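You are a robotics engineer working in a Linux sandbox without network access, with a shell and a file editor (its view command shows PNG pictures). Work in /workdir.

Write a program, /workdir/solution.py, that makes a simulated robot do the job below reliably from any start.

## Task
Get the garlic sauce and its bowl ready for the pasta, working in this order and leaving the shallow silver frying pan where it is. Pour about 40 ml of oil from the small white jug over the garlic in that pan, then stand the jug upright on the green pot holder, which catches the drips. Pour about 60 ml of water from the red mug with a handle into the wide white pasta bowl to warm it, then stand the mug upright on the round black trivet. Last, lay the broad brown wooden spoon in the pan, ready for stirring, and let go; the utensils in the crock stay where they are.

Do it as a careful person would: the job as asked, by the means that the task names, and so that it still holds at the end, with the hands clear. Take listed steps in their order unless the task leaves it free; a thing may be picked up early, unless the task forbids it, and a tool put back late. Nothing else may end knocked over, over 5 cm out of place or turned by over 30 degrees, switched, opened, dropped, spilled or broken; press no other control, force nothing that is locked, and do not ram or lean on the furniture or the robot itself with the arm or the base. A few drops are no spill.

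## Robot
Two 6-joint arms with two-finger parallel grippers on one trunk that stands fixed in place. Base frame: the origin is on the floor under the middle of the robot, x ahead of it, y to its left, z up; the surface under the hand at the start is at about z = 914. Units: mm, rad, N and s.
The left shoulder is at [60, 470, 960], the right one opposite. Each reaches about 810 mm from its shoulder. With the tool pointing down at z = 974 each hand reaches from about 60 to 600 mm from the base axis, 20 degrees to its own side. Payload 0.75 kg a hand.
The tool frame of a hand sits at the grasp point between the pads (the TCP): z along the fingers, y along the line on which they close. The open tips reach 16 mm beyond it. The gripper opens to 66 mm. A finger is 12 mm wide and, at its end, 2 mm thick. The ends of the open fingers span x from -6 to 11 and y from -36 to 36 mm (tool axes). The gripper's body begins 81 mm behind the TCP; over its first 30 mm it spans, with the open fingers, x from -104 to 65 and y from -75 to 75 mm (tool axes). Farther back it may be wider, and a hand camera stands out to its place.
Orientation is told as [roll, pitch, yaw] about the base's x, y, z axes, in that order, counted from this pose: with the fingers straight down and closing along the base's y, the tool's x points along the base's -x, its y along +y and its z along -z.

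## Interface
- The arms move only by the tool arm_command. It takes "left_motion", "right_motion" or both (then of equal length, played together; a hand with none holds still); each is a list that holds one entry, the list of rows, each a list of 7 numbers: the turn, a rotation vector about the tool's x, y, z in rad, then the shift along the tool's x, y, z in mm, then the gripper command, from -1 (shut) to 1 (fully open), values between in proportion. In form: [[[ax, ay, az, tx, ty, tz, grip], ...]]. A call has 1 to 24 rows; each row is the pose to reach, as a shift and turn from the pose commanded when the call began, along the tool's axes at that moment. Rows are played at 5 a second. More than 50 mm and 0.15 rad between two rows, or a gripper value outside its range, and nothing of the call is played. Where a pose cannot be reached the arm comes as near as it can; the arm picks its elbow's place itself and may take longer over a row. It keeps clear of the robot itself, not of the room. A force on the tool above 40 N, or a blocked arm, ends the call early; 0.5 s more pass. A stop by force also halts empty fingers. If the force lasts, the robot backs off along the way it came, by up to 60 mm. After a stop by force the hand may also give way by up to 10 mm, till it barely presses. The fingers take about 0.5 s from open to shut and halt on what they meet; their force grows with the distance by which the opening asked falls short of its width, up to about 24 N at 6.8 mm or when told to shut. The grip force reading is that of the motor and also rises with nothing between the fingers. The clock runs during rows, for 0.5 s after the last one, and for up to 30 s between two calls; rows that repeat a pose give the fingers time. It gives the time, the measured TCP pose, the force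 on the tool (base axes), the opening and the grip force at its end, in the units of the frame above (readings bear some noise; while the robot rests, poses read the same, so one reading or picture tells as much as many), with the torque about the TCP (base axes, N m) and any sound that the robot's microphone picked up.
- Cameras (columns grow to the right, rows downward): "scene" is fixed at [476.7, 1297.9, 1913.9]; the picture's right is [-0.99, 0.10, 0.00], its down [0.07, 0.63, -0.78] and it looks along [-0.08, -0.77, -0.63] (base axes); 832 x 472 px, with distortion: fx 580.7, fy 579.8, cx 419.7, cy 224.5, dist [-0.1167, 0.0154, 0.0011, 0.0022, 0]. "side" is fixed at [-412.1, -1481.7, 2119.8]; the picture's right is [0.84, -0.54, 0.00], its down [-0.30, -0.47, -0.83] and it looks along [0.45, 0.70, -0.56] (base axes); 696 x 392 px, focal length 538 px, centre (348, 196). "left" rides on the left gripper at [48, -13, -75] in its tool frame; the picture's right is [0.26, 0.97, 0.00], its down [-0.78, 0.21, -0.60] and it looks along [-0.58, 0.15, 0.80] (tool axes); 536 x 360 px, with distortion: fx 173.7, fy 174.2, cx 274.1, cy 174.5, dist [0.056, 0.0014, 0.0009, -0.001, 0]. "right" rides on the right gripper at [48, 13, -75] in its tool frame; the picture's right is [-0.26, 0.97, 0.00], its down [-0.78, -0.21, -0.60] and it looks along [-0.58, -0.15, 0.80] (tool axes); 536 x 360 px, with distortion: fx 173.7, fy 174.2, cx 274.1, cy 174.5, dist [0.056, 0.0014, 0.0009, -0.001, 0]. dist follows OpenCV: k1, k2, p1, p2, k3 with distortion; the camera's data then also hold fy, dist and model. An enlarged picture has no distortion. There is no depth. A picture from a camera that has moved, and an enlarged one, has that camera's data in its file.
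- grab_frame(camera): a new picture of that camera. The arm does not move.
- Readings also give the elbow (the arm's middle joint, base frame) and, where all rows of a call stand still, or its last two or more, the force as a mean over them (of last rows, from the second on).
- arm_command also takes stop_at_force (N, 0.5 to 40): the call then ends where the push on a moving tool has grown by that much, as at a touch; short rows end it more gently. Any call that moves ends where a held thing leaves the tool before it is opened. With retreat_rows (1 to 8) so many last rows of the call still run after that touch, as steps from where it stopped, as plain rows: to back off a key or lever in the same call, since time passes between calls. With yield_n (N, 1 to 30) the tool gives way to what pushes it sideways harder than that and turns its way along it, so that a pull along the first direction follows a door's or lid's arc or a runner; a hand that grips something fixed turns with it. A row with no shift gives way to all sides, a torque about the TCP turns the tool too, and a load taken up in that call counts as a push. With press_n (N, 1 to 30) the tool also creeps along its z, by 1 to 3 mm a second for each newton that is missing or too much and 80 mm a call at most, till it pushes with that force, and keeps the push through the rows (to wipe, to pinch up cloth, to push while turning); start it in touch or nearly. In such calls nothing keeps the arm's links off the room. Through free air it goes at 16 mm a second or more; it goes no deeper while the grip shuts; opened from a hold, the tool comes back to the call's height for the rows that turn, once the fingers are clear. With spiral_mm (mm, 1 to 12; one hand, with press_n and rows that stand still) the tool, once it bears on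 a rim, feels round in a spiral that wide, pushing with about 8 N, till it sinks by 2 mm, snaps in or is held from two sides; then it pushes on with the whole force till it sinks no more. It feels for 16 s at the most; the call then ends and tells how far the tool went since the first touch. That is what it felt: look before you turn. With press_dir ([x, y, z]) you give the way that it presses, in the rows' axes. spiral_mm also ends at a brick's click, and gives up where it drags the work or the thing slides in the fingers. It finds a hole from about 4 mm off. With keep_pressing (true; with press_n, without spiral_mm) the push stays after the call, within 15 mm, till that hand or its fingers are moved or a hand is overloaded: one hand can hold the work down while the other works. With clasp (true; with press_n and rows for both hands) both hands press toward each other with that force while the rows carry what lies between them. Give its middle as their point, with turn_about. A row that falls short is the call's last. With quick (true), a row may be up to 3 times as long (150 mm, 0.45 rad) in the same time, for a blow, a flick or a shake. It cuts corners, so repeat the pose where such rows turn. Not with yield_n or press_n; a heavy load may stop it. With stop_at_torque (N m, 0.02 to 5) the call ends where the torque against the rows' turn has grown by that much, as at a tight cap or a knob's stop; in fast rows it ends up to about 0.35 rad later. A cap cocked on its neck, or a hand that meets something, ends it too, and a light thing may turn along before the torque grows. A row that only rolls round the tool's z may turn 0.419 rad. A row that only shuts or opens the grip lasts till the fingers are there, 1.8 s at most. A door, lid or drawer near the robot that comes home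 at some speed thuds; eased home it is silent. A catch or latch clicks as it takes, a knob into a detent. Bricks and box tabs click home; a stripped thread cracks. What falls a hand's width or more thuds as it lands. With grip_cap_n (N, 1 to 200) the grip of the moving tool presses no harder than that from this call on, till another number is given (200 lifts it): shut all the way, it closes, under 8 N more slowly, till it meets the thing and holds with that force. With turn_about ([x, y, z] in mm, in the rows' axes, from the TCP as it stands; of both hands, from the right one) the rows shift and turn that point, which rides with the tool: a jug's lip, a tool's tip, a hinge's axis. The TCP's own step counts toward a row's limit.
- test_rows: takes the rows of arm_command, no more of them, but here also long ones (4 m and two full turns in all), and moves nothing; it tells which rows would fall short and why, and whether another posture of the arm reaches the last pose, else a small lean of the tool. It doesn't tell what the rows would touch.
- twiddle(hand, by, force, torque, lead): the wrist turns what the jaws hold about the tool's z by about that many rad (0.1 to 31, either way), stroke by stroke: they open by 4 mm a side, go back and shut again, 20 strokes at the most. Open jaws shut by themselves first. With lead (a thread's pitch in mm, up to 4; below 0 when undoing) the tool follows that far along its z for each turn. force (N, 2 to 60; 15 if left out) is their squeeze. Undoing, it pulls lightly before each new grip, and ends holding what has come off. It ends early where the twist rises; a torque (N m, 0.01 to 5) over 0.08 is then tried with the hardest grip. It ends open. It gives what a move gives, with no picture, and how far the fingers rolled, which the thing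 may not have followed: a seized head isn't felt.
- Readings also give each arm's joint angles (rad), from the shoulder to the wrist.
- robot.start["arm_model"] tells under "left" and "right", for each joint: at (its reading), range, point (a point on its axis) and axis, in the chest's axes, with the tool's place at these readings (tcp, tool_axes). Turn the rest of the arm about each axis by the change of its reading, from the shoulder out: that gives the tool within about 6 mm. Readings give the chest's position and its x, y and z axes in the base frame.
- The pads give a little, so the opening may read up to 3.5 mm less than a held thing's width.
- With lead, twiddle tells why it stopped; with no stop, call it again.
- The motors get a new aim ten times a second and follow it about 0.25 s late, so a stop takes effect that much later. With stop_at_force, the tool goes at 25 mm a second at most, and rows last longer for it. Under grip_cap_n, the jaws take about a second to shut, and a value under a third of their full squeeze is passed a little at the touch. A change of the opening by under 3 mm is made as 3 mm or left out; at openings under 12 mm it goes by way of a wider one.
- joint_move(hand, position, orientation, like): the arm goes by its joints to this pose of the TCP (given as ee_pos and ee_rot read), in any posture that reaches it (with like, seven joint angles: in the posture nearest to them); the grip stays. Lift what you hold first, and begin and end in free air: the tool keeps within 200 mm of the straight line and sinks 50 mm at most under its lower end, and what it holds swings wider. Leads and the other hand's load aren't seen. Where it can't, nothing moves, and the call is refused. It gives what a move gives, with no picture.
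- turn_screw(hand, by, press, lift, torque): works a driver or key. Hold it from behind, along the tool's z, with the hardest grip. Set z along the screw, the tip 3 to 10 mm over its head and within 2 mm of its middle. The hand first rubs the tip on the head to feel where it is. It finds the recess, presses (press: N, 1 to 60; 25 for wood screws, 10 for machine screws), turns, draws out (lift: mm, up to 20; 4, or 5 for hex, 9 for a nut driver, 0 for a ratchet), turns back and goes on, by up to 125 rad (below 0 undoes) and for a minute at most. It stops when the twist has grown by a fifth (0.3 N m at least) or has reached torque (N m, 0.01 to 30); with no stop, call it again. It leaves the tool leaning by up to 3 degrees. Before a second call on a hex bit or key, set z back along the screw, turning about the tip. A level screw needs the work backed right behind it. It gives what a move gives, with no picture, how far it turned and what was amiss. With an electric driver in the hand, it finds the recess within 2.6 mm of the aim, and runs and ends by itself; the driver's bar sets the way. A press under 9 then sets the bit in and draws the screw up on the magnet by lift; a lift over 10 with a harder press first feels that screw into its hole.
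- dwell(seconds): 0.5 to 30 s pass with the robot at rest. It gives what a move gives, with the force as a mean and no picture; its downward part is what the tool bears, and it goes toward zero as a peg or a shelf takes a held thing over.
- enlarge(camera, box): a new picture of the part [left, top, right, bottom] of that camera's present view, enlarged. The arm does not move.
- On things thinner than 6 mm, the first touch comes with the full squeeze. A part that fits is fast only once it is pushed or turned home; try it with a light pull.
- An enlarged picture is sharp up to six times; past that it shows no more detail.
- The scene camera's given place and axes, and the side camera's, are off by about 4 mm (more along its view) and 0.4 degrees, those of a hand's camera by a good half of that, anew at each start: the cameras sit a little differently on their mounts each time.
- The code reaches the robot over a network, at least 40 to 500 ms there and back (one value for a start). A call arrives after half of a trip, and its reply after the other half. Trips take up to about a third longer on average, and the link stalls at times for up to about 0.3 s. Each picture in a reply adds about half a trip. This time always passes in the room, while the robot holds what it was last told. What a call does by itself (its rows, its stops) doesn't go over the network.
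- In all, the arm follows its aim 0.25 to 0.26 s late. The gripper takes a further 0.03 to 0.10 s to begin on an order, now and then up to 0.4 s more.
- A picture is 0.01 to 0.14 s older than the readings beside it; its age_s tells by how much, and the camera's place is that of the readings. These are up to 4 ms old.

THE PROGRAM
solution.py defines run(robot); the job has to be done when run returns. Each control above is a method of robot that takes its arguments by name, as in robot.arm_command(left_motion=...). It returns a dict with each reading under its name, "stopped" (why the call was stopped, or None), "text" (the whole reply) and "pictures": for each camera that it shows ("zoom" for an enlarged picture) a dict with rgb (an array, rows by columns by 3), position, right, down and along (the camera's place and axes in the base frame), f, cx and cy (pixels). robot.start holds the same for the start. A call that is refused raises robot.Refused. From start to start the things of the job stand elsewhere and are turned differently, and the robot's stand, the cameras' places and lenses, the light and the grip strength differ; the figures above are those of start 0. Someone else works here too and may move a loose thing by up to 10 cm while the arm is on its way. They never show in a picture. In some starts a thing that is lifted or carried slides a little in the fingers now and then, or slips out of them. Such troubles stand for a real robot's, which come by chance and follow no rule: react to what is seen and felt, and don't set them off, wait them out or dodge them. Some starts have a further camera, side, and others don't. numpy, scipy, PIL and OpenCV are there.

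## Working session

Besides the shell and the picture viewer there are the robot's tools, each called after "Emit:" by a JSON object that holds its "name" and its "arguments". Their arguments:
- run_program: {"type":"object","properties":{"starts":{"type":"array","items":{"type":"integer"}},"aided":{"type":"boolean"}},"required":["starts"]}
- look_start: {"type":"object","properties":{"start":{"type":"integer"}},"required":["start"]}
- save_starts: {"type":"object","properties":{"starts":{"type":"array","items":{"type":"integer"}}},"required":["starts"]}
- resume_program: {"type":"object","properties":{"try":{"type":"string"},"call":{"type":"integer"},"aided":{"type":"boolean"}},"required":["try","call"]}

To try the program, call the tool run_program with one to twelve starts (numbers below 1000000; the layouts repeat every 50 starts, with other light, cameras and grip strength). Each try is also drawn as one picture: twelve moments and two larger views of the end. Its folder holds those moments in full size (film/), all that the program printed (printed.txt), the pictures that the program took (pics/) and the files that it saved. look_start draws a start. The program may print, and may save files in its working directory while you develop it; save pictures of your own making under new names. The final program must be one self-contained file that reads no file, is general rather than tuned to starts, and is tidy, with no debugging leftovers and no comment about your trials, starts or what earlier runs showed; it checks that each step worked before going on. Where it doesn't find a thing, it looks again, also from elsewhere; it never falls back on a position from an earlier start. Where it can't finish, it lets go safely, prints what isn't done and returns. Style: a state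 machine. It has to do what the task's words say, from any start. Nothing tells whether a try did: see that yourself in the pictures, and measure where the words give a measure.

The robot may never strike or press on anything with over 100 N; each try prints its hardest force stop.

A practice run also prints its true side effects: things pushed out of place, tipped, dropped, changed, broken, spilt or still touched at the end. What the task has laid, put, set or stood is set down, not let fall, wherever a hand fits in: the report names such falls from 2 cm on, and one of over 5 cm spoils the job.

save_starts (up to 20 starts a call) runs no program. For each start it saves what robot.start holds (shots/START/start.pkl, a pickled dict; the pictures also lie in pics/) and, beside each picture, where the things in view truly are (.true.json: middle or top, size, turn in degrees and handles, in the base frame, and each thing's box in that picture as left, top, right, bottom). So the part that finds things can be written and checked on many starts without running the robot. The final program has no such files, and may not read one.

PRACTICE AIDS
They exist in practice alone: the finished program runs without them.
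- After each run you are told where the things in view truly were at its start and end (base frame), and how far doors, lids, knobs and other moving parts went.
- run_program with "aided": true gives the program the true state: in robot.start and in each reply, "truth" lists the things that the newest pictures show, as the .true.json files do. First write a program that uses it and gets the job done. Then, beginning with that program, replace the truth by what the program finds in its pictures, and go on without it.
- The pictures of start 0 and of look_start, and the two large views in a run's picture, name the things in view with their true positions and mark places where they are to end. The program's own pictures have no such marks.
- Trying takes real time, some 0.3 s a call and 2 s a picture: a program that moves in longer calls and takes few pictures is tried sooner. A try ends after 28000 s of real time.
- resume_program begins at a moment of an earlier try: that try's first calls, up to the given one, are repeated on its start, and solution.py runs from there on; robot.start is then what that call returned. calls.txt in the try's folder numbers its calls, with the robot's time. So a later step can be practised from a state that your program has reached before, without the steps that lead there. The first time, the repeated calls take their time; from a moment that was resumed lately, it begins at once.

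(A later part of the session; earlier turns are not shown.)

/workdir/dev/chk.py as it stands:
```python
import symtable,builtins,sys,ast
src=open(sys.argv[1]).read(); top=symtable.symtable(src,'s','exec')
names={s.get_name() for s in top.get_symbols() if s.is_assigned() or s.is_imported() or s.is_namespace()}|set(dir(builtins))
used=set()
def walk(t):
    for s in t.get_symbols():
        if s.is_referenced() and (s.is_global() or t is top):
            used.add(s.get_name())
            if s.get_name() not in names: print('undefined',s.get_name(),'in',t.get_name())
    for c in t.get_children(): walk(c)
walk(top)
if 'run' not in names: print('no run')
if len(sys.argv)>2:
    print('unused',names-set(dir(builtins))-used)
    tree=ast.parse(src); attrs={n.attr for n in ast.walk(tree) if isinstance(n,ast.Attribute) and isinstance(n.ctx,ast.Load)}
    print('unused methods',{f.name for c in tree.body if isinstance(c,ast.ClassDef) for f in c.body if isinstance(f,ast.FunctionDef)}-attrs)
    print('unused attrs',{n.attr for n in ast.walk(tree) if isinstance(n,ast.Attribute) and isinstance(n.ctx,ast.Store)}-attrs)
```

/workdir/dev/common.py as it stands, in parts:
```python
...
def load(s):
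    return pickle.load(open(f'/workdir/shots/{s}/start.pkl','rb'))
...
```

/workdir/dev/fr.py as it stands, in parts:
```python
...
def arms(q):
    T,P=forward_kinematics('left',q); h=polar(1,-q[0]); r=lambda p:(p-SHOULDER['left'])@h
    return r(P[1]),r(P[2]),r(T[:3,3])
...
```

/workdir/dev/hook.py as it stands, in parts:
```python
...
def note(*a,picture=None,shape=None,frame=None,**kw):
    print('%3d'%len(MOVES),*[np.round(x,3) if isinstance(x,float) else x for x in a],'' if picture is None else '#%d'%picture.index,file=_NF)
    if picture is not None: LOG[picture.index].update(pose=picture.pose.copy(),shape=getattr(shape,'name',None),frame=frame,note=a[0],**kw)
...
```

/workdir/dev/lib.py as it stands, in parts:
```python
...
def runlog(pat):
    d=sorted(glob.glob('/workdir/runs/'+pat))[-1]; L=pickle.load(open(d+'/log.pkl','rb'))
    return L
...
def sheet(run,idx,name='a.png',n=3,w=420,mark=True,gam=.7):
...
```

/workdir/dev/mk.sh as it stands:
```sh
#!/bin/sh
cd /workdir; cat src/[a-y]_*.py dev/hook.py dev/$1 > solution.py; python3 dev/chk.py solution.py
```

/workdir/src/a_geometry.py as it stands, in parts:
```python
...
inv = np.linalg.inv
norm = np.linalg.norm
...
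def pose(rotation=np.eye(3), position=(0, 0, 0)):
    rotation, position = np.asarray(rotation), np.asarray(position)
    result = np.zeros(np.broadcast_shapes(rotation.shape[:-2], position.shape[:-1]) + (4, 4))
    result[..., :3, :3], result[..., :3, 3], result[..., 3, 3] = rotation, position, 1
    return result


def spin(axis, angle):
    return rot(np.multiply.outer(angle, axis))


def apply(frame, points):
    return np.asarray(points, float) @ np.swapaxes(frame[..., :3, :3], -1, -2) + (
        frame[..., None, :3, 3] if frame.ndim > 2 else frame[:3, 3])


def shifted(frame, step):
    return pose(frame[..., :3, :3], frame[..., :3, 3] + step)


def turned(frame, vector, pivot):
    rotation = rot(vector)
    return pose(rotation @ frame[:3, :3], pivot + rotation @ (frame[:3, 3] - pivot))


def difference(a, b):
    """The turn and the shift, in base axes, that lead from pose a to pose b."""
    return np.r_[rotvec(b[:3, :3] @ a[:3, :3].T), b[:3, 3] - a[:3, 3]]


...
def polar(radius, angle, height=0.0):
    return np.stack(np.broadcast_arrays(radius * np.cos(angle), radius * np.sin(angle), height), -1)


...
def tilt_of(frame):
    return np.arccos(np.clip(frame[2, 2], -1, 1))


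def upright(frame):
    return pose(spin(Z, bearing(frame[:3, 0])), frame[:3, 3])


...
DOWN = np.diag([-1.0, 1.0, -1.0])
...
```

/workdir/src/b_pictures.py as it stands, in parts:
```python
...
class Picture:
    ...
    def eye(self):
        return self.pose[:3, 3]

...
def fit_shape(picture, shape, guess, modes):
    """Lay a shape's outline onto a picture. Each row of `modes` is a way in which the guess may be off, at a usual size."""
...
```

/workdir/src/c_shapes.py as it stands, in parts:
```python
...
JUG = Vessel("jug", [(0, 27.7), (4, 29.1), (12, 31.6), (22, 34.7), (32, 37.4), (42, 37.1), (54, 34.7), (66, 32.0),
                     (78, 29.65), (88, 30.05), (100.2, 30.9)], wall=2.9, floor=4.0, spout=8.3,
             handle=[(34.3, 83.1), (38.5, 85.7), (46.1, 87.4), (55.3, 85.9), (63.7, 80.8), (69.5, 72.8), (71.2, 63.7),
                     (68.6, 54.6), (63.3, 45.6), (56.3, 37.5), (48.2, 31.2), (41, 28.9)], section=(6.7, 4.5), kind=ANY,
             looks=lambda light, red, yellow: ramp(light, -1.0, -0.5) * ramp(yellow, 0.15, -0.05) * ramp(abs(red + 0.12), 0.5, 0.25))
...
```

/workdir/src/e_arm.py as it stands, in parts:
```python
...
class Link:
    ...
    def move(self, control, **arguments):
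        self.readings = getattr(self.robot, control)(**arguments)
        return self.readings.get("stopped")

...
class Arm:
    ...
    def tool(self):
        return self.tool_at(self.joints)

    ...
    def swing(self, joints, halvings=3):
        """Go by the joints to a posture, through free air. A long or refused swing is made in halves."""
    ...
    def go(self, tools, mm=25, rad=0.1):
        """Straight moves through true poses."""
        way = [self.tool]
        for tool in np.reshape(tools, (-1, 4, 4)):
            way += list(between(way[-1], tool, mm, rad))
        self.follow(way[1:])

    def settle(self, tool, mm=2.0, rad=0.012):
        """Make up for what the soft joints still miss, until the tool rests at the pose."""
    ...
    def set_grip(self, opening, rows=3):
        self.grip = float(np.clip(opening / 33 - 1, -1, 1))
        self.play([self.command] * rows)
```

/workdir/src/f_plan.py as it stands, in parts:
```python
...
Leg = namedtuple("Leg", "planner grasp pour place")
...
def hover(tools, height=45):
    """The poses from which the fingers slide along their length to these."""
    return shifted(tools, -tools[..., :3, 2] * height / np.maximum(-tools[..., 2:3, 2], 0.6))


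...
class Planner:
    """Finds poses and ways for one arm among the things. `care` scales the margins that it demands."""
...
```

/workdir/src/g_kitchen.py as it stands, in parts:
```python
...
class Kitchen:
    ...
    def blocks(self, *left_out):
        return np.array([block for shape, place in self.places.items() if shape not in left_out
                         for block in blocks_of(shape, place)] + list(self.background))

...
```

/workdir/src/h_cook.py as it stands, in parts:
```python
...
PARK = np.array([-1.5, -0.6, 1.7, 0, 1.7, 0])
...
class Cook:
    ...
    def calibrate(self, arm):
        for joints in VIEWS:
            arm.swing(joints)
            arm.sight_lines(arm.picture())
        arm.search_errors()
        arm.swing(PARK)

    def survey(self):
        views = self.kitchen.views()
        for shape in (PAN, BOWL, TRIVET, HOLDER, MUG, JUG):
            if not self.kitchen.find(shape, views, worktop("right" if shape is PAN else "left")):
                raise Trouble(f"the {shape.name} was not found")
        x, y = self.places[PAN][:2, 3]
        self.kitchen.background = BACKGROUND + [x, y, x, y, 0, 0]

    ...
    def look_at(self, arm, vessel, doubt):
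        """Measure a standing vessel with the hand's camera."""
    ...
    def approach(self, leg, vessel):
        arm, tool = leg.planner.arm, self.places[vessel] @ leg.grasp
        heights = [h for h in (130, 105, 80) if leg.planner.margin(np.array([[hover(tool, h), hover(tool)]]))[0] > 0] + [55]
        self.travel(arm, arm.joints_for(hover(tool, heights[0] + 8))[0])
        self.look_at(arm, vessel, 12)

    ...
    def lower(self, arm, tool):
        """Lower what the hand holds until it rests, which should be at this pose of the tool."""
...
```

View /workdir/viz/a.png

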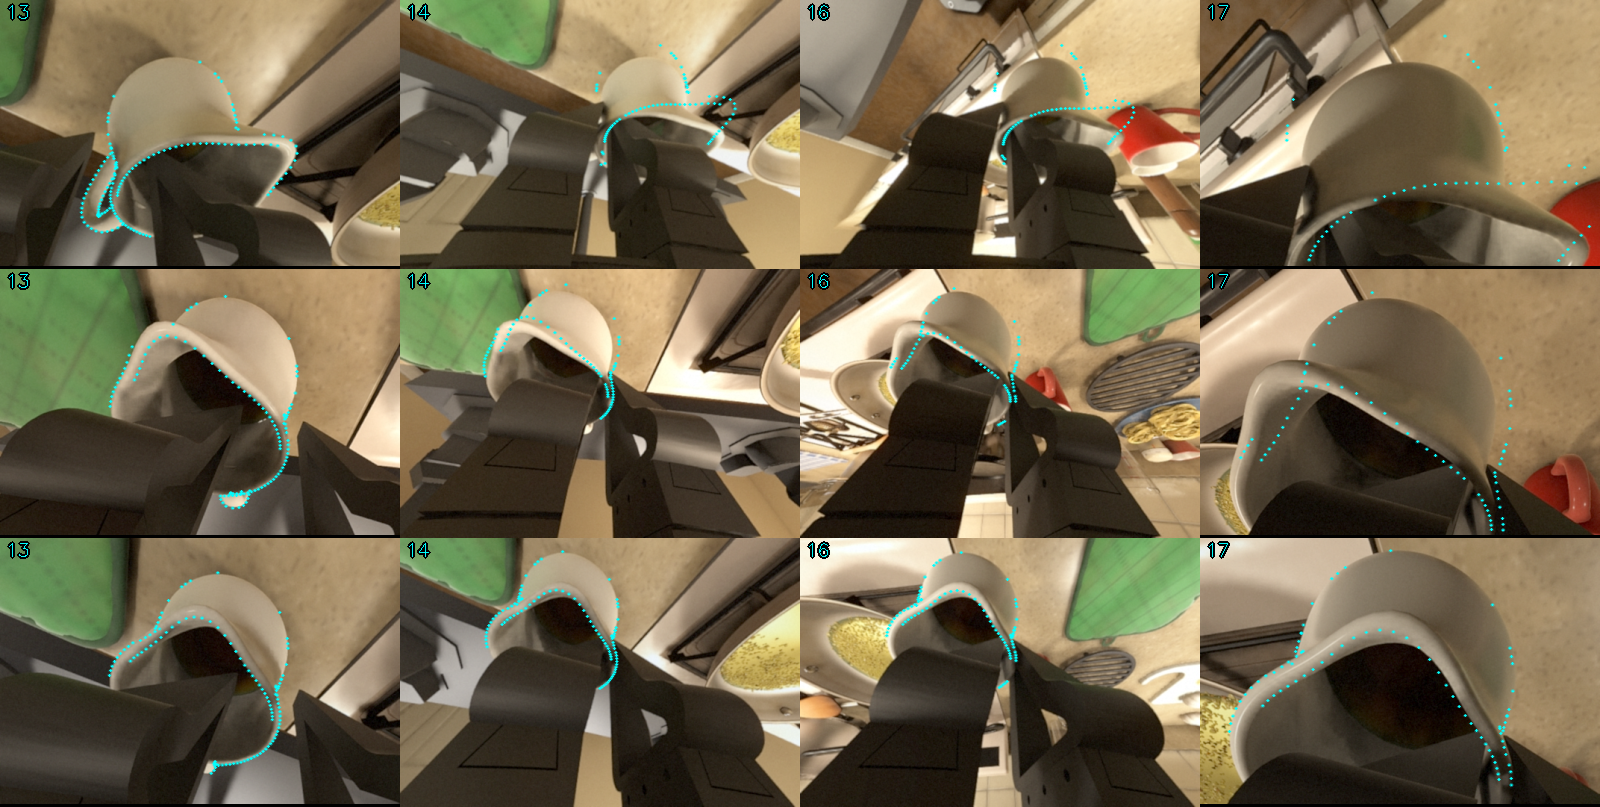

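```bash
cd /workdir && export OMP_NUM_THREADS=1; cat > dev/e11.py <<'E'
def neck_grip(vessel, azimuth, lean, flip, tip):
    frame = pose(spin(Z, azimuth) @ spin(Y, -lean) @ DOWN @ spin(Z, np.pi * flip), (tip+5) * Z)
    return frame @ pose(position=(5 / np.cos(lean) - 16) * Z)
def run2(robot):
    c=Cook(robot); c.arms['right'].swing(PARK); a=c.arms['left']; c.calibrate(a)
    c.survey(); P=c.places; v=JUG; home=P[v].copy()
    pl=Planner(a,c.kitchen.blocks(v))
    for n,(az,tip) in enumerate([(0,79),(0,66),(-.78,79),(-.78,68),(-.78,88),(-.9,76),(0,86),(0,75)]):
        G=neck_grip(v,az,.15,1,tip); leg=Leg(pl,G,None,P[v].copy()); note('=====',az,tip)
        if n==0: c.approach(leg,v)
        seen=P[v]
        for height,aside in ((50,26),(0,26),(0,0)):
            for _ in range(3 if aside else 1):
                goal=lambda: hover(seen@shifted(G,-aside*polar(1,az)),height)
                a.go(goal(),mm=10); a.settle(goal(),1.2); seen=c.look_at(a,v,4); miss=difference(a.tool,goal())
                if norm(miss[3:])<1.5+height/30: break
        a.set_grip(0,5); a.load=v,inv(a.tool)@seen
        def feel():
            (vessel, in_tool), tool = a.load, a.tool
            picture = a.picture(); fit=max((fit_shape(picture,v,turned(tool@in_tool,p*tool[:3,1],apply(tool,10*Z)),np.diag([.05,.05,.05,2,2,2])) for p in np.arange(-.72,.73,.12)),key=lambda f:f.support); a.load=v,inv(tool)@fit.pose
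            note('feel %.2f'%fit.support,difference(np.eye(4),inv(G)@inv(a.load[1]))[:3]*57,'tip',apply(inv(a.load[1]),16*Z),'gap',a.gap,'tilt',np.degrees(tilt_of(fit.pose)),picture=picture,shape=v,frame=fit.pose)
        feel(); up=shifted(home,45*Z); a.go(up@G,mm=8)
        T=up@pose(spin(Y,-1.03),80*Z)@pose(position=-80*Z)
        a.go(T@G,rad=.07); feel(); c.link.move('dwell',seconds=8); feel()
        a.go(up@inv(a.load[1]),rad=.07); feel()
        a.go(shifted(home,15*Z)@inv(a.load[1]),mm=8); c.lower(a,home@inv(a.load[1])); P[v]=upright(a.tool@a.load[1]); P[v][2,3]=914; a.load=None; a.set_grip(66,5); a.go(hover(a.tool,60),mm=8); c.look_at(a,v,6)
E
dev/mk.sh e11.py
```

```text
(no output)
```

Emit:
{"name": "run_program", "arguments": {"starts": [9], "aided": true}}

```text
start 9: the program ran to its end; ended at 131 s after 85 calls; force stops 0; side effects: none; picture: runs/025_start9/film.png
truly, at the start (base frame, mm): milk jug middle [353.0, 206.0, 964.0], turned -22.0 degrees; frying pan middle [379.0, -142.0, 978.0], turned -118.0 degrees; pot holder middle [360.0, 380.0, 920.0], turned -90.0 degrees; mug middle [554.0, 222.0, 961.0], turned -3.0 degrees; pasta bowl middle [367.0, 651.0, 936.0], turned 163.0 degrees; trivet middle [560.0, 380.0, 923.0], turned -90.0 degrees; wooden spoon middle [538.0, -444.0, 943.0], turned -90.0 degrees; burner grate middle [422.0, -488.0, 922.0], turned -90.0 degrees; front right burner knob middle [253.0, -469.0, 838.0], turned to 0.0 degrees (shut 0.0, open 165.0); back right burner knob middle [253.0, -569.0, 838.0], turned to 0.0 degrees (shut 0.0, open 165.0); stock pot lid middle [649.0, -488.0, 1094.0], turned 0.0 degrees; oven knob middle [253.0, -267.0, 838.0], turned to 0.0 degrees (shut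 0.0, open 265.0); stock pot middle [649.0, -488.0, 1003.0], turned 0.0 degrees; burner grate middle [646.0, -488.0, 922.0], turned 90.0 degrees; back left burner knob middle [253.0, 35.0, 838.0], turned to 0.0 degrees (shut 0.0, open 165.0); spoon rest middle [661.0, -298.0, 930.0], turned -1.0 degrees
truly, at the end (base frame, mm): milk jug middle [342.0, 208.0, 964.0], turned -30.0 degrees; frying pan middle [379.0, -142.0, 978.0], turned -118.0 degrees; pot holder middle [360.0, 380.0, 920.0], turned -90.0 degrees; mug middle [554.0, 222.0, 961.0], turned -3.0 degrees; pasta bowl middle [367.0, 651.0, 936.0], turned 163.0 degrees; trivet middle [560.0, 380.0, 923.0], turned -90.0 degrees; wooden spoon middle [538.0, -444.0, 943.0], turned -90.0 degrees; back left burner knob middle [253.0, 35.0, 838.0], turned to 0.0 degrees (shut 0.0, open 165.0); burner grate middle [422.0, -50.0, 922.0], turned -90.0 degrees; front left burner knob middle [253.0, -65.0, 838.0], turned to 0.0 degrees (shut 0.0, open 165.0); back right burner knob middle [253.0, -569.0, 838.0], turned to 0.0 degrees (shut 0.0, open 165.0); top drawer middle [552.0, 421.0, 785.0], slid to 0.0 (shut 0.0, open 575.0); garlic dish middle [670.0, 200.0, 937.0], turned -90.0 degrees; front right burner knob middle [253.0, -469.0, 838.0], turned to 0.0 degrees (shut 0.0, open 165.0)
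truly, parts that move: front right burner knob turns from 0 (shut) to 165 (open) degrees: 0 at the start, 0 to 0 on the way, 0 at the end; back right burner knob turns from 0 (shut) to 165 (open) degrees: 0 at the start, 0 to 0 on the way, 0 at the end; oven knob turns from 0 (shut) to 265 (open) degrees: 0 at the start, 0 to 0 on the way, 0 at the end; back left burner knob turns from 0 (shut) to 165 (open) degrees: 0 at the start, 0 to 0 on the way, 0 at the end; front left burner knob turns from 0 (shut) to 165 (open) degrees: 0 at the start, 0 to 0 on the way, 0 at the end; top drawer slides from 0 (shut) to 575 (open) mm: 0 at the start, 0 to 0 on the way, 0 at the end
Traceback (most recent call last):
  File "solution.py", line 794, in go
    self.follow(way[1:])
    ~~~~~~~~~~~^^^^^^^^^
  File "solution.py", line 782, in follow
    raise Trouble(f"the way is out of the {self.side} arm's reach")
<run_path>.Trouble: the way is out of the left arm's reach
```

```bash
cd /workdir && export OMP_NUM_THREADS=1; for s in 9; do grep -v -e found -e examine -e look -e lower runs/025_start$s/notes.txt | cut -c1-150; done
```

```text
  9 ===== 0 79 
 17 feel 0.49 [ 1.16 -0.13 -0.18] tip [ 0.74 -2.04 77.94] gap 59.7 tilt 1.225 #17
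 19 feel 0.32 [ 0.5  41.67 -1.09] tip [ 5.09 -0.97 81.51] gap 59.7 tilt 16.393 #18
 20 feel 0.45 [ 0.45 48.4  -0.71] tip [ 6.78 -1.48 82.68] gap 59.7 tilt 9.658 #19
 21 feel 0.47 [-0.58 49.78 -0.55] tip [ 7.12 -1.99 82.48] gap 59.7 tilt 1.636 #20
 31 ===== 0 66 
 41 feel 0.54 [ 0.47 -0.08 -0.58] tip [ 1.41 -2.18 66.03] gap 62.7 tilt 0.87 #25
 43 feel 0.24 [1.34 9.24 1.02] tip [ 0.07 -4.46 67.36] gap 59.7 tilt 48.989 #26
 44 feel 0.43 [ 0.04 52.08 -0.34] tip [ 5.12 -2.56 72.87] gap 59.7 tilt 6.049 #27
 45 feel 0.49 [-0.41 54.   -0.22] tip [ 4.76 -2.74 73.3 ] gap 59.7 tilt 1.997 #28
 55 ===== -0.78 79 
```

```bash
cd /workdir && sed -i 's/\[(0,79),(0,66),(-.78,79),(-.78,68),(-.78,88),(-.9,76),(0,86),(0,75)\]/[(.78,79),(.78,88),(.78,69),(.9,76),(.9,86)]/' dev/e11.py && dev/mk.sh e11.py
```

```text
(no output)
```

Emit:
{"name": "run_program", "arguments": {"starts": [9], "aided": true}}

```text
start 9: the program ran to its end; ended at 281 s after 183 calls; force stops 0; side effects: none; picture: runs/026_start9/film.png
truly, at the start (base frame, mm): milk jug middle [353.0, 206.0, 964.0], turned -22.0 degrees; frying pan middle [379.0, -142.0, 978.0], turned -118.0 degrees; pot holder middle [360.0, 380.0, 920.0], turned -90.0 degrees; mug middle [554.0, 222.0, 961.0], turned -3.0 degrees; pasta bowl middle [367.0, 651.0, 936.0], turned 163.0 degrees; trivet middle [560.0, 380.0, 923.0], turned -90.0 degrees; wooden spoon middle [538.0, -444.0, 943.0], turned -90.0 degrees; burner grate middle [422.0, -488.0, 922.0], turned -90.0 degrees; front right burner knob middle [253.0, -469.0, 838.0], turned to 0.0 degrees (shut 0.0, open 165.0); back right burner knob middle [253.0, -569.0, 838.0], turned to 0.0 degrees (shut 0.0, open 165.0); stock pot lid middle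 [649.0, -488.0, 1094.0], turned 0.0 degrees; oven knob middle [253.0, -267.0, 838.0], turned to 0.0 degrees (shut 0.0, open 265.0); stock pot middle [649.0, -488.0, 1003.0], turned 0.0 degrees; burner grate middle [646.0, -488.0, 922.0], turned 90.0 degrees; back left burner knob middle [253.0, 35.0, 838.0], turned to 0.0 degrees (shut 0.0, open 165.0); spoon rest middle [661.0, -298.0, 930.0], turned -1.0 degrees
truly, at the end (base frame, mm): milk jug middle [351.0, 213.0, 964.0], turned -17.0 degrees; frying pan middle [379.0, -142.0, 978.0], turned -118.0 degrees; pot holder middle [360.0, 380.0, 920.0], turned -90.0 degrees; mug middle [554.0, 222.0, 961.0], turned -3.0 degrees; pasta bowl middle [367.0, 651.0, 936.0], turned 163.0 degrees; trivet middle [560.0, 380.0, 923.0], turned -90.0 degrees; wooden spoon middle [538.0, -444.0, 943.0], turned -90.0 degrees; back left burner knob middle [253.0, 35.0, 838.0], turned to 0.0 degrees (shut 0.0, open 165.0); burner grate middle [422.0, -50.0, 922.0], turned -90.0 degrees; front left burner knob middle [253.0, -65.0, 838.0], turned to 0.0 degrees (shut 0.0, open 165.0); garlic dish middle [670.0, 200.0, 937.0], turned -90.0 degrees; back right burner knob middle [253.0, -569.0, 838.0], turned to 0.0 degrees (shut 0.0, open 165.0); cast iron griddle middle [649.0, 2.0, 1027.0], turned 120.0 degrees; front right burner knob middle [253.0, -469.0, 838.0], turned to 0.0 degrees (shut 0.0, open 165.0); top drawer middle [552.0, 421.0, 785.0], slid to 0.0 (shut 0.0, open 575.0)
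truly, parts that move: front right burner knob turns from 0 (shut) to 165 (open) degrees: 0 at the start, 0 to 0 on the way, 0 at the end; back right burner knob turns from 0 (shut) to 165 (open) degrees: 0 at the start, 0 to 0 on the way, 0 at the end; oven knob turns from 0 (shut) to 265 (open) degrees: 0 at the start, 0 to 0 on the way, 0 at the end; back left burner knob turns from 0 (shut) to 165 (open) degrees: 0 at the start, 0 to 0 on the way, 0 at the end; front left burner knob turns from 0 (shut) to 165 (open) degrees: 0 at the start, 0 to 0 on the way, 0 at the end; top drawer slides from 0 (shut) to 575 (open) mm: 0 at the start, 0 to 0 on the way, 0 at the end
```

```bash
cd /workdir && export OMP_NUM_THREADS=1; for s in 9; do grep -v -e found -e examine -e look -e lower runs/026_start$s/notes.txt | cut -c1-150; done
```

```text
  9 ===== 0.78 79 
 19 feel 0.46 [-0.74  0.21  0.45] tip [ 2.8   0.13 78.53] gap 59.7 tilt 0.552 #17
 21 feel 0.42 [-0.28 34.16  0.11] tip [ 6.11  3.22 81.07] gap 59.7 tilt 38.795 #18
 22 feel 0.39 [-1.28 45.55  1.43] tip [ 7.29  4.19 80.87] gap 59.3 tilt 35.9 #19
 23 feel 0.47 [-0.38 40.79  0.92] tip [ 6.67  3.41 82.07] gap 59.3 tilt 4.015 #20
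 33 ===== 0.78 88 
 41 feel 0.47 [ 1.06 -0.21  0.38] tip [ 2.41  0.09 87.33] gap 61.2 tilt 0.633 #25
 43 feel 0.41 [ 1.65 37.53 -1.16] tip [ 8.24  5.73 89.16] gap 59.7 tilt 38.651 #26
 44 feel 0.44 [ 1.17 37.16 -1.55] tip [ 8.08  5.98 89.03] gap 59.7 tilt 38.027 #27
 45 feel 0.49 [ 2.07 37.56 -2.09] tip [ 8.56  5.14 89.31] gap 59.7 tilt 1.566 #28
 55 ===== 0.78 69 
 66 feel 0.46 [-0.28 -0.37 -1.65] tip [ 3.32  1.   70.86] gap 60.4 tilt 0.203 #33
 68 feel 0.45 [ 0.16 27.11 -1.64] tip [ 4.93  2.97 74.16] gap 58.5 tilt 41.423 #34
 69 feel 0.44 [ 0.98 26.75 -1.37] tip [ 4.93  2.8  74.21] gap 58.5 tilt 42.2 #35
 70 feel 0.50 [ 0.99 27.84 -1.48] tip [ 4.96  2.54 74.23] gap 58.5 tilt 1.446 #36
 80 ===== 0.9 76 
 87 feel 0.45 [0.55 0.11 1.61] tip [ 1.83  0.47 75.4 ] gap 59.3 tilt 0.596 #41
 89 feel 0.39 [ 1.07 -0.52  1.23] tip [ 2.07 -0.14 75.91] gap 59.3 tilt 59.588 #42
 90 feel 0.38 [ 1.11 -0.45  1.54] tip [ 2.41 -0.23 75.88] gap 59.3 tilt 59.682 #43
 91 feel 0.45 [-0.46  0.95  1.34] tip [ 2.18 -0.25 75.13] gap 59.3 tilt 2.12 #44
101 ===== 0.9 86 
112 feel 0.46 [ 0.39 -0.14 -0.45] tip [ 1.85  0.6  87.89] gap 60.8 tilt 0.349 #50
114 feel 0.49 [ 1.03 20.04 -0.56] tip [ 3.81  3.14 87.79] gap 61.2 tilt 48.029 #51
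115 feel 0.49 [ 1.36 20.29 -0.11] tip [ 4.11  2.87 87.86] gap 60.8 tilt 48.292 #52
116 feel 0.49 [ 1.73 27.53 -0.01] tip [ 4.35  2.6  88.42] gap 60.8 tilt 7.708 #53
```

```bash
cd /workdir && export OMP_NUM_THREADS=1; cat > dev/t12.py <<'E'
from lib import *
sheet('021_start1',[17,23,27,30,18,21,25,24,42,48,52,55,43,46,50,49],n=4,w=400,mark=False)
E
python3 dev/t12.py
```

```text
(no output)
```

View /workdir/viz/a.png

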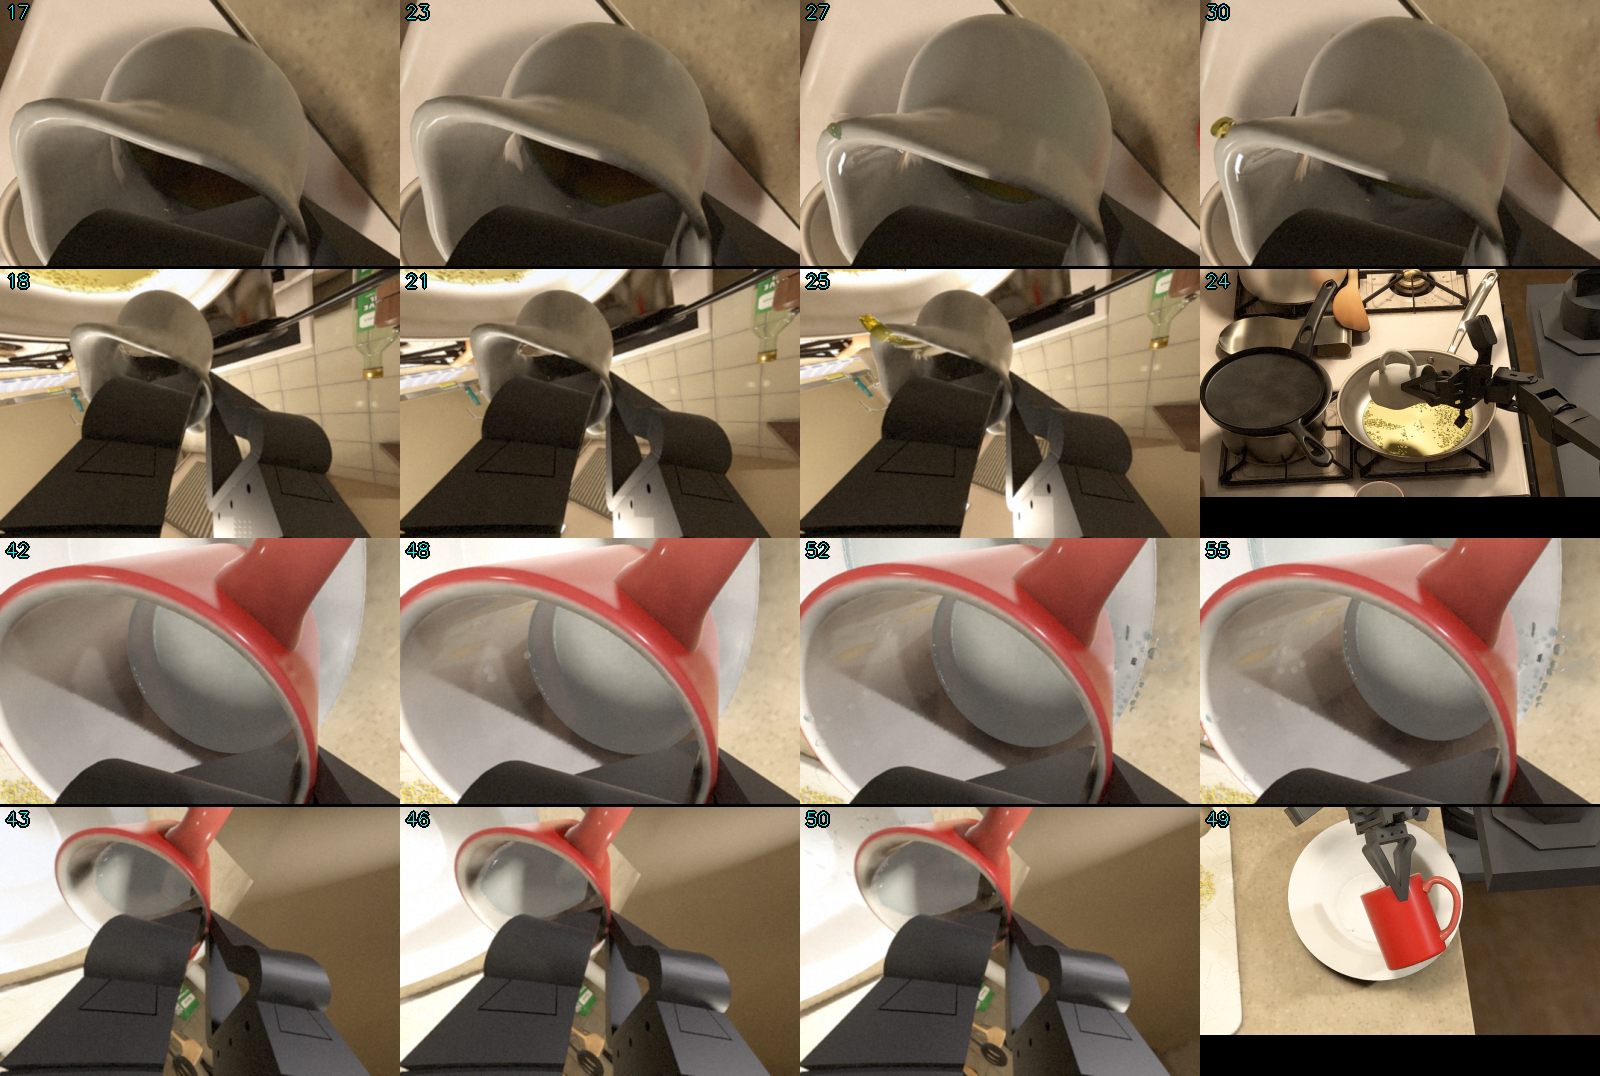

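```bash
cd /workdir && export OMP_NUM_THREADS=1; cat > dev/t12.py <<'E'
from lib import *
L=runlog('021_start1')
for i in (13,17,18,25,31,42,50):
    print(i,[t for t in L[i]['truth'] if t['name'] in('milk jug','mug')], L[i]['frame'][:3,3], L[i]['frame'][:3,2])
E
python3 dev/t12.py
```

```text
13 [{'name': 'milk jug', 'centre': [332.0, 148.0, 964.0], 'size': [115.0, 75.0, 100.0], 'yaw': -6.0, 'tilt': 0, 'foot_top_z': [914.0, 1014.0], 'handles': [[385.0, 142.0, 978.0]]}, {'name': 'mug', 'centre': [479.0, 153.0, 961.0], 'size': [116.0, 78.0, 95.0], 'yaw': 156.0, 'tilt': 0, 'foot_top_z': [914.0, 1009.0], 'handles': [[430.0, 175.0, 969.0]]}] [317.77 150.98 913.71] [-0.  0.  1.]
17 [{'name': 'milk jug', 'centre': [370.0, 47.0, 1045.0], 'size': [115.0, 75.0, 100.0], 'yaw': -21.0, 'tilt': 3, 'foot_top_z': [992.0, 1097.0], 'handles': [[420.0, 28.0, 1058.0]]}, {'name': 'mug', 'centre': [479.0, 153.0, 961.0], 'size': [116.0, 78.0, 95.0], 'yaw': 156.0, 'tilt': 0, 'foot_top_z': [914.0, 1009.0], 'handles': [[430.0, 175.0, 969.0]]}] [354.95  56.31 996.75] [0.03 0.01 1.  ]
18 [{'name': 'milk jug', 'centre': [458.0, -78.0, 1060.0], 'size': [115.0, 75.0, 100.0], 'yaw': -18.0, 'tilt': 56, 'foot_top_z': [982.0, 1137.0], 'handles': [[477.0, -83.0, 1111.0]]}, {'name': 'mug', 'centre': [479.0, 153.0, 961.0], 'size': [116.0, 78.0, 95.0], 'yaw': 156.0, 'tilt': 0, 'foot_top_z': [914.0, 1009.0], 'handles': [[430.0, 175.0, 969.0]]}] [ 490.48  -88.69 1014.48] [-0.73  0.34  0.59]
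25 [{'name': 'milk jug', 'centre': [454.0, -74.0, 1057.0], 'size': [115.0, 75.0, 100.0], 'yaw': -18.0, 'tilt': 68, 'foot_top_z': [984.0, 1131.0], 'handles': [[462.0, -75.0, 1112.0]]}, {'name': 'mug', 'centre': [479.0, 153.0, 961.0], 'size': [116.0, 78.0, 95.0], 'yaw': 156.0, 'tilt': 0, 'foot_top_z': [914.0, 1009.0], 'handles': [[430.0, 175.0, 969.0]]}] [ 495.44  -88.53 1022.31] [-0.85  0.38  0.37]
31 [{'name': 'milk jug', 'centre': [448.0, -71.0, 1054.0], 'size': [115.0, 75.0, 100.0], 'yaw': -28.0, 'tilt': 77, 'foot_top_z': [986.0, 1121.0], 'handles': [[446.0, -72.0, 1109.0]]}, {'name': 'mug', 'centre': [479.0, 153.0, 961.0], 'size': [116.0, 78.0, 95.0], 'yaw': 156.0, 'tilt': 0, 'foot_top_z': [914.0, 1009.0], 'handles': [[430.0, 175.0, 969.0]]}] [ 494.79  -88.76 1026.11] [-0.89  0.4   0.21]
42 [{'name': 'milk jug', 'centre': [363.0, 325.0, 975.0], 'size': [115.0, 75.0, 100.0], 'yaw': -30.0, 'tilt': 1, 'foot_top_z': [923.0, 1026.0], 'handles': [[409.0, 299.0, 989.0]]}, {'name': 'mug', 'centre': [321.0, 735.0, 1024.0], 'size': [116.0, 78.0, 95.0], 'yaw': 175.0, 'tilt': 0, 'foot_top_z': [977.0, 1072.0], 'handles': [[268.0, 740.0, 1033.0]]}] [346.14 729.64 977.97] [0. 0. 1.]
50 [{'name': 'milk jug', 'centre': [363.0, 325.0, 975.0], 'size': [115.0, 75.0, 100.0], 'yaw': -30.0, 'tilt': 1, 'foot_top_z': [923.0, 1026.0], 'handles': [[409.0, 299.0, 989.0]]}, {'name': 'mug', 'centre': [317.0, 747.0, 1033.0], 'size': [116.0, 78.0, 95.0], 'yaw': -172.0, 'tilt': 66, 'foot_top_z': [960.0, 1107.0], 'handles': [[270.0, 733.0, 1056.0]]}] [ 326.31  788.41 1006.17] [ 0.28 -0.87  0.41]
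```

```bash
cd /workdir; ls; ls src dev runs | head -100; wc src/*; cat dev/mk.sh dev/hook.py
```

```text
dev
pics
runs
shots
solution.py
src
start0
viz
dev:
chk.py
circ.py
common.py
e1.py
e10.py
e11.py
e2.py
e3.py
e4.py
e5.py
e6.py
e7.py
e8.py
e9.py
fit0.py
fr.py
herr.pkl
herr.py
herr2.py
hook.py
jugfit.pkl
jugviews.pkl
lib.py
lib0.py
manh.py
mk.sh
o0.pkl
o0.txt
o1.pkl
o1.txt
refine.py
refine2.py
shape.py
shape2.py
t1.py
t10.py
t11.py
t12.py
t13.py
t14.py
t15.py
t2.py
t3.py
t4.py
t4b.py
t5.py
t6.py
t7.py
t8.py
t9.py
tmp_012_start1.pkl
tmp_013_start9.pkl
tmp_014_start1.pkl
tmp_014_start14.pkl
tmp_014_start9.pkl
views.pkl

runs:
003_start0
004_start1
005_start8
006_start8
007_start1
007_start17
008_start17
008_start3
009_start17
009_start3
010_start52
010_start55
010_start56
010_start59
010_start60
010_start71
010_start73
010_start74
010_start80
010_start83
011_start1
012_start1
013_start1
013_start9
014_start1
014_start14
014_start9
015_start14
015_start15
015_start22
015_start8
016_start22
016_start8
016_start9
017_start9
018_start9
019_start9
020_start8
021_start1
021_start12
021_start15
  153   761  5765 src/a_geometry.py
  196  1278 10478 src/b_pictures.py
  161  1072  8730 src/c_shapes.py
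  103   592  5095 src/d_search.py
  197  1037  9927 src/e_arm.py
  237  1892 14104 src/f_plan.py
   72   390  3906 src/g_kitchen.py
  133   717  6608 src/h_cook.py
 1252  7739 64613 total
#!/bin/sh
cd /workdir; cat src/[a-y]_*.py dev/hook.py dev/$1 > solution.py; python3 dev/chk.py solution.py

# ---- development hook
import pickle as _pk, time as _time
np.set_printoptions(precision=2,suppress=True,linewidth=170)
LOG=[]; STATE={'tag':'','truth':None,'arms':{}}
_pic0=Link.picture; _move0=Link.move
def _pic(self,camera,box=None):
    reply = self.robot.grab_frame(camera=camera) if box is None else self.robot.enlarge(camera=camera, box=box)
    d=dict(reply["pictures"][camera if box is None else "zoom"]); p=Picture(d)
    d['rgb']=cv2.imencode('.png',d['rgb'])[1]
    LOG.append(dict(tag=STATE['tag'],camera=camera,zoom=box is not None,pic=d,truth=reply.get('truth'),read={k:v for k,v in self.readings.items() if k not in('pictures','truth','text')},errors={s:a.errors.copy() for s,a in STATE['arms'].items()},mount={s:a.mount for s,a in STATE['arms'].items()}))
    p.index=len(LOG)-1
    return p
Link.picture=_pic
_init0=Arm.__init__
def _init(self,link,side): _init0(self,link,side); STATE['arms'][side]=self
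Arm.__init__=_init
def dump(): _pk.dump(LOG,open('log.pkl','wb'))
def truth_of(link): 
    return {t['name']:t for t in link.robot.dwell(seconds=.5)['truth']}
def axis_of(t,off):
    a=np.radians(t['yaw']); return pose(spin(Z,a),[*(np.array(t['centre'][:2])-off*np.array([np.cos(a),np.sin(a)])),t['foot_top_z'][0]])

NOTES=[]
_NF=open('notes.txt','w',buffering=1)
def note(*a,picture=None,shape=None,frame=None,**kw):
    print('%3d'%len(MOVES),*[np.round(x,3) if isinstance(x,float) else x for x in a],'' if picture is None else '#%d'%picture.index,file=_NF)
    if picture is not None: LOG[picture.index].update(pose=picture.pose.copy(),shape=getattr(shape,'name',None),frame=frame,note=a[0],**kw)
MOVES=[]
def _move(self,control,**arguments):
    r=_move0(self,control,**arguments)
    MOVES.append(dict(control=control,args=arguments,tag=STATE['tag'],npic=len(LOG),read={k:v for k,v in self.readings.items() if k not in('pictures','truth','text')},truth=self.readings.get('truth'),load={s:a.load and (a.load[0].name,a.load[1]) for s,a in STATE['arms'].items()},before={s:a.command for s,a in STATE['arms'].items()}))
    return r
Link.move=_move
def dump(): _pk.dump(LOG,open('log.pkl','wb')); _pk.dump(MOVES,open('moves.pkl','wb'))
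def run(robot):
    try: run2(robot)
    except Exception:
        import traceback; traceback.print_exc(limit=-2,file=__import__('sys').stdout)
    dump()
```

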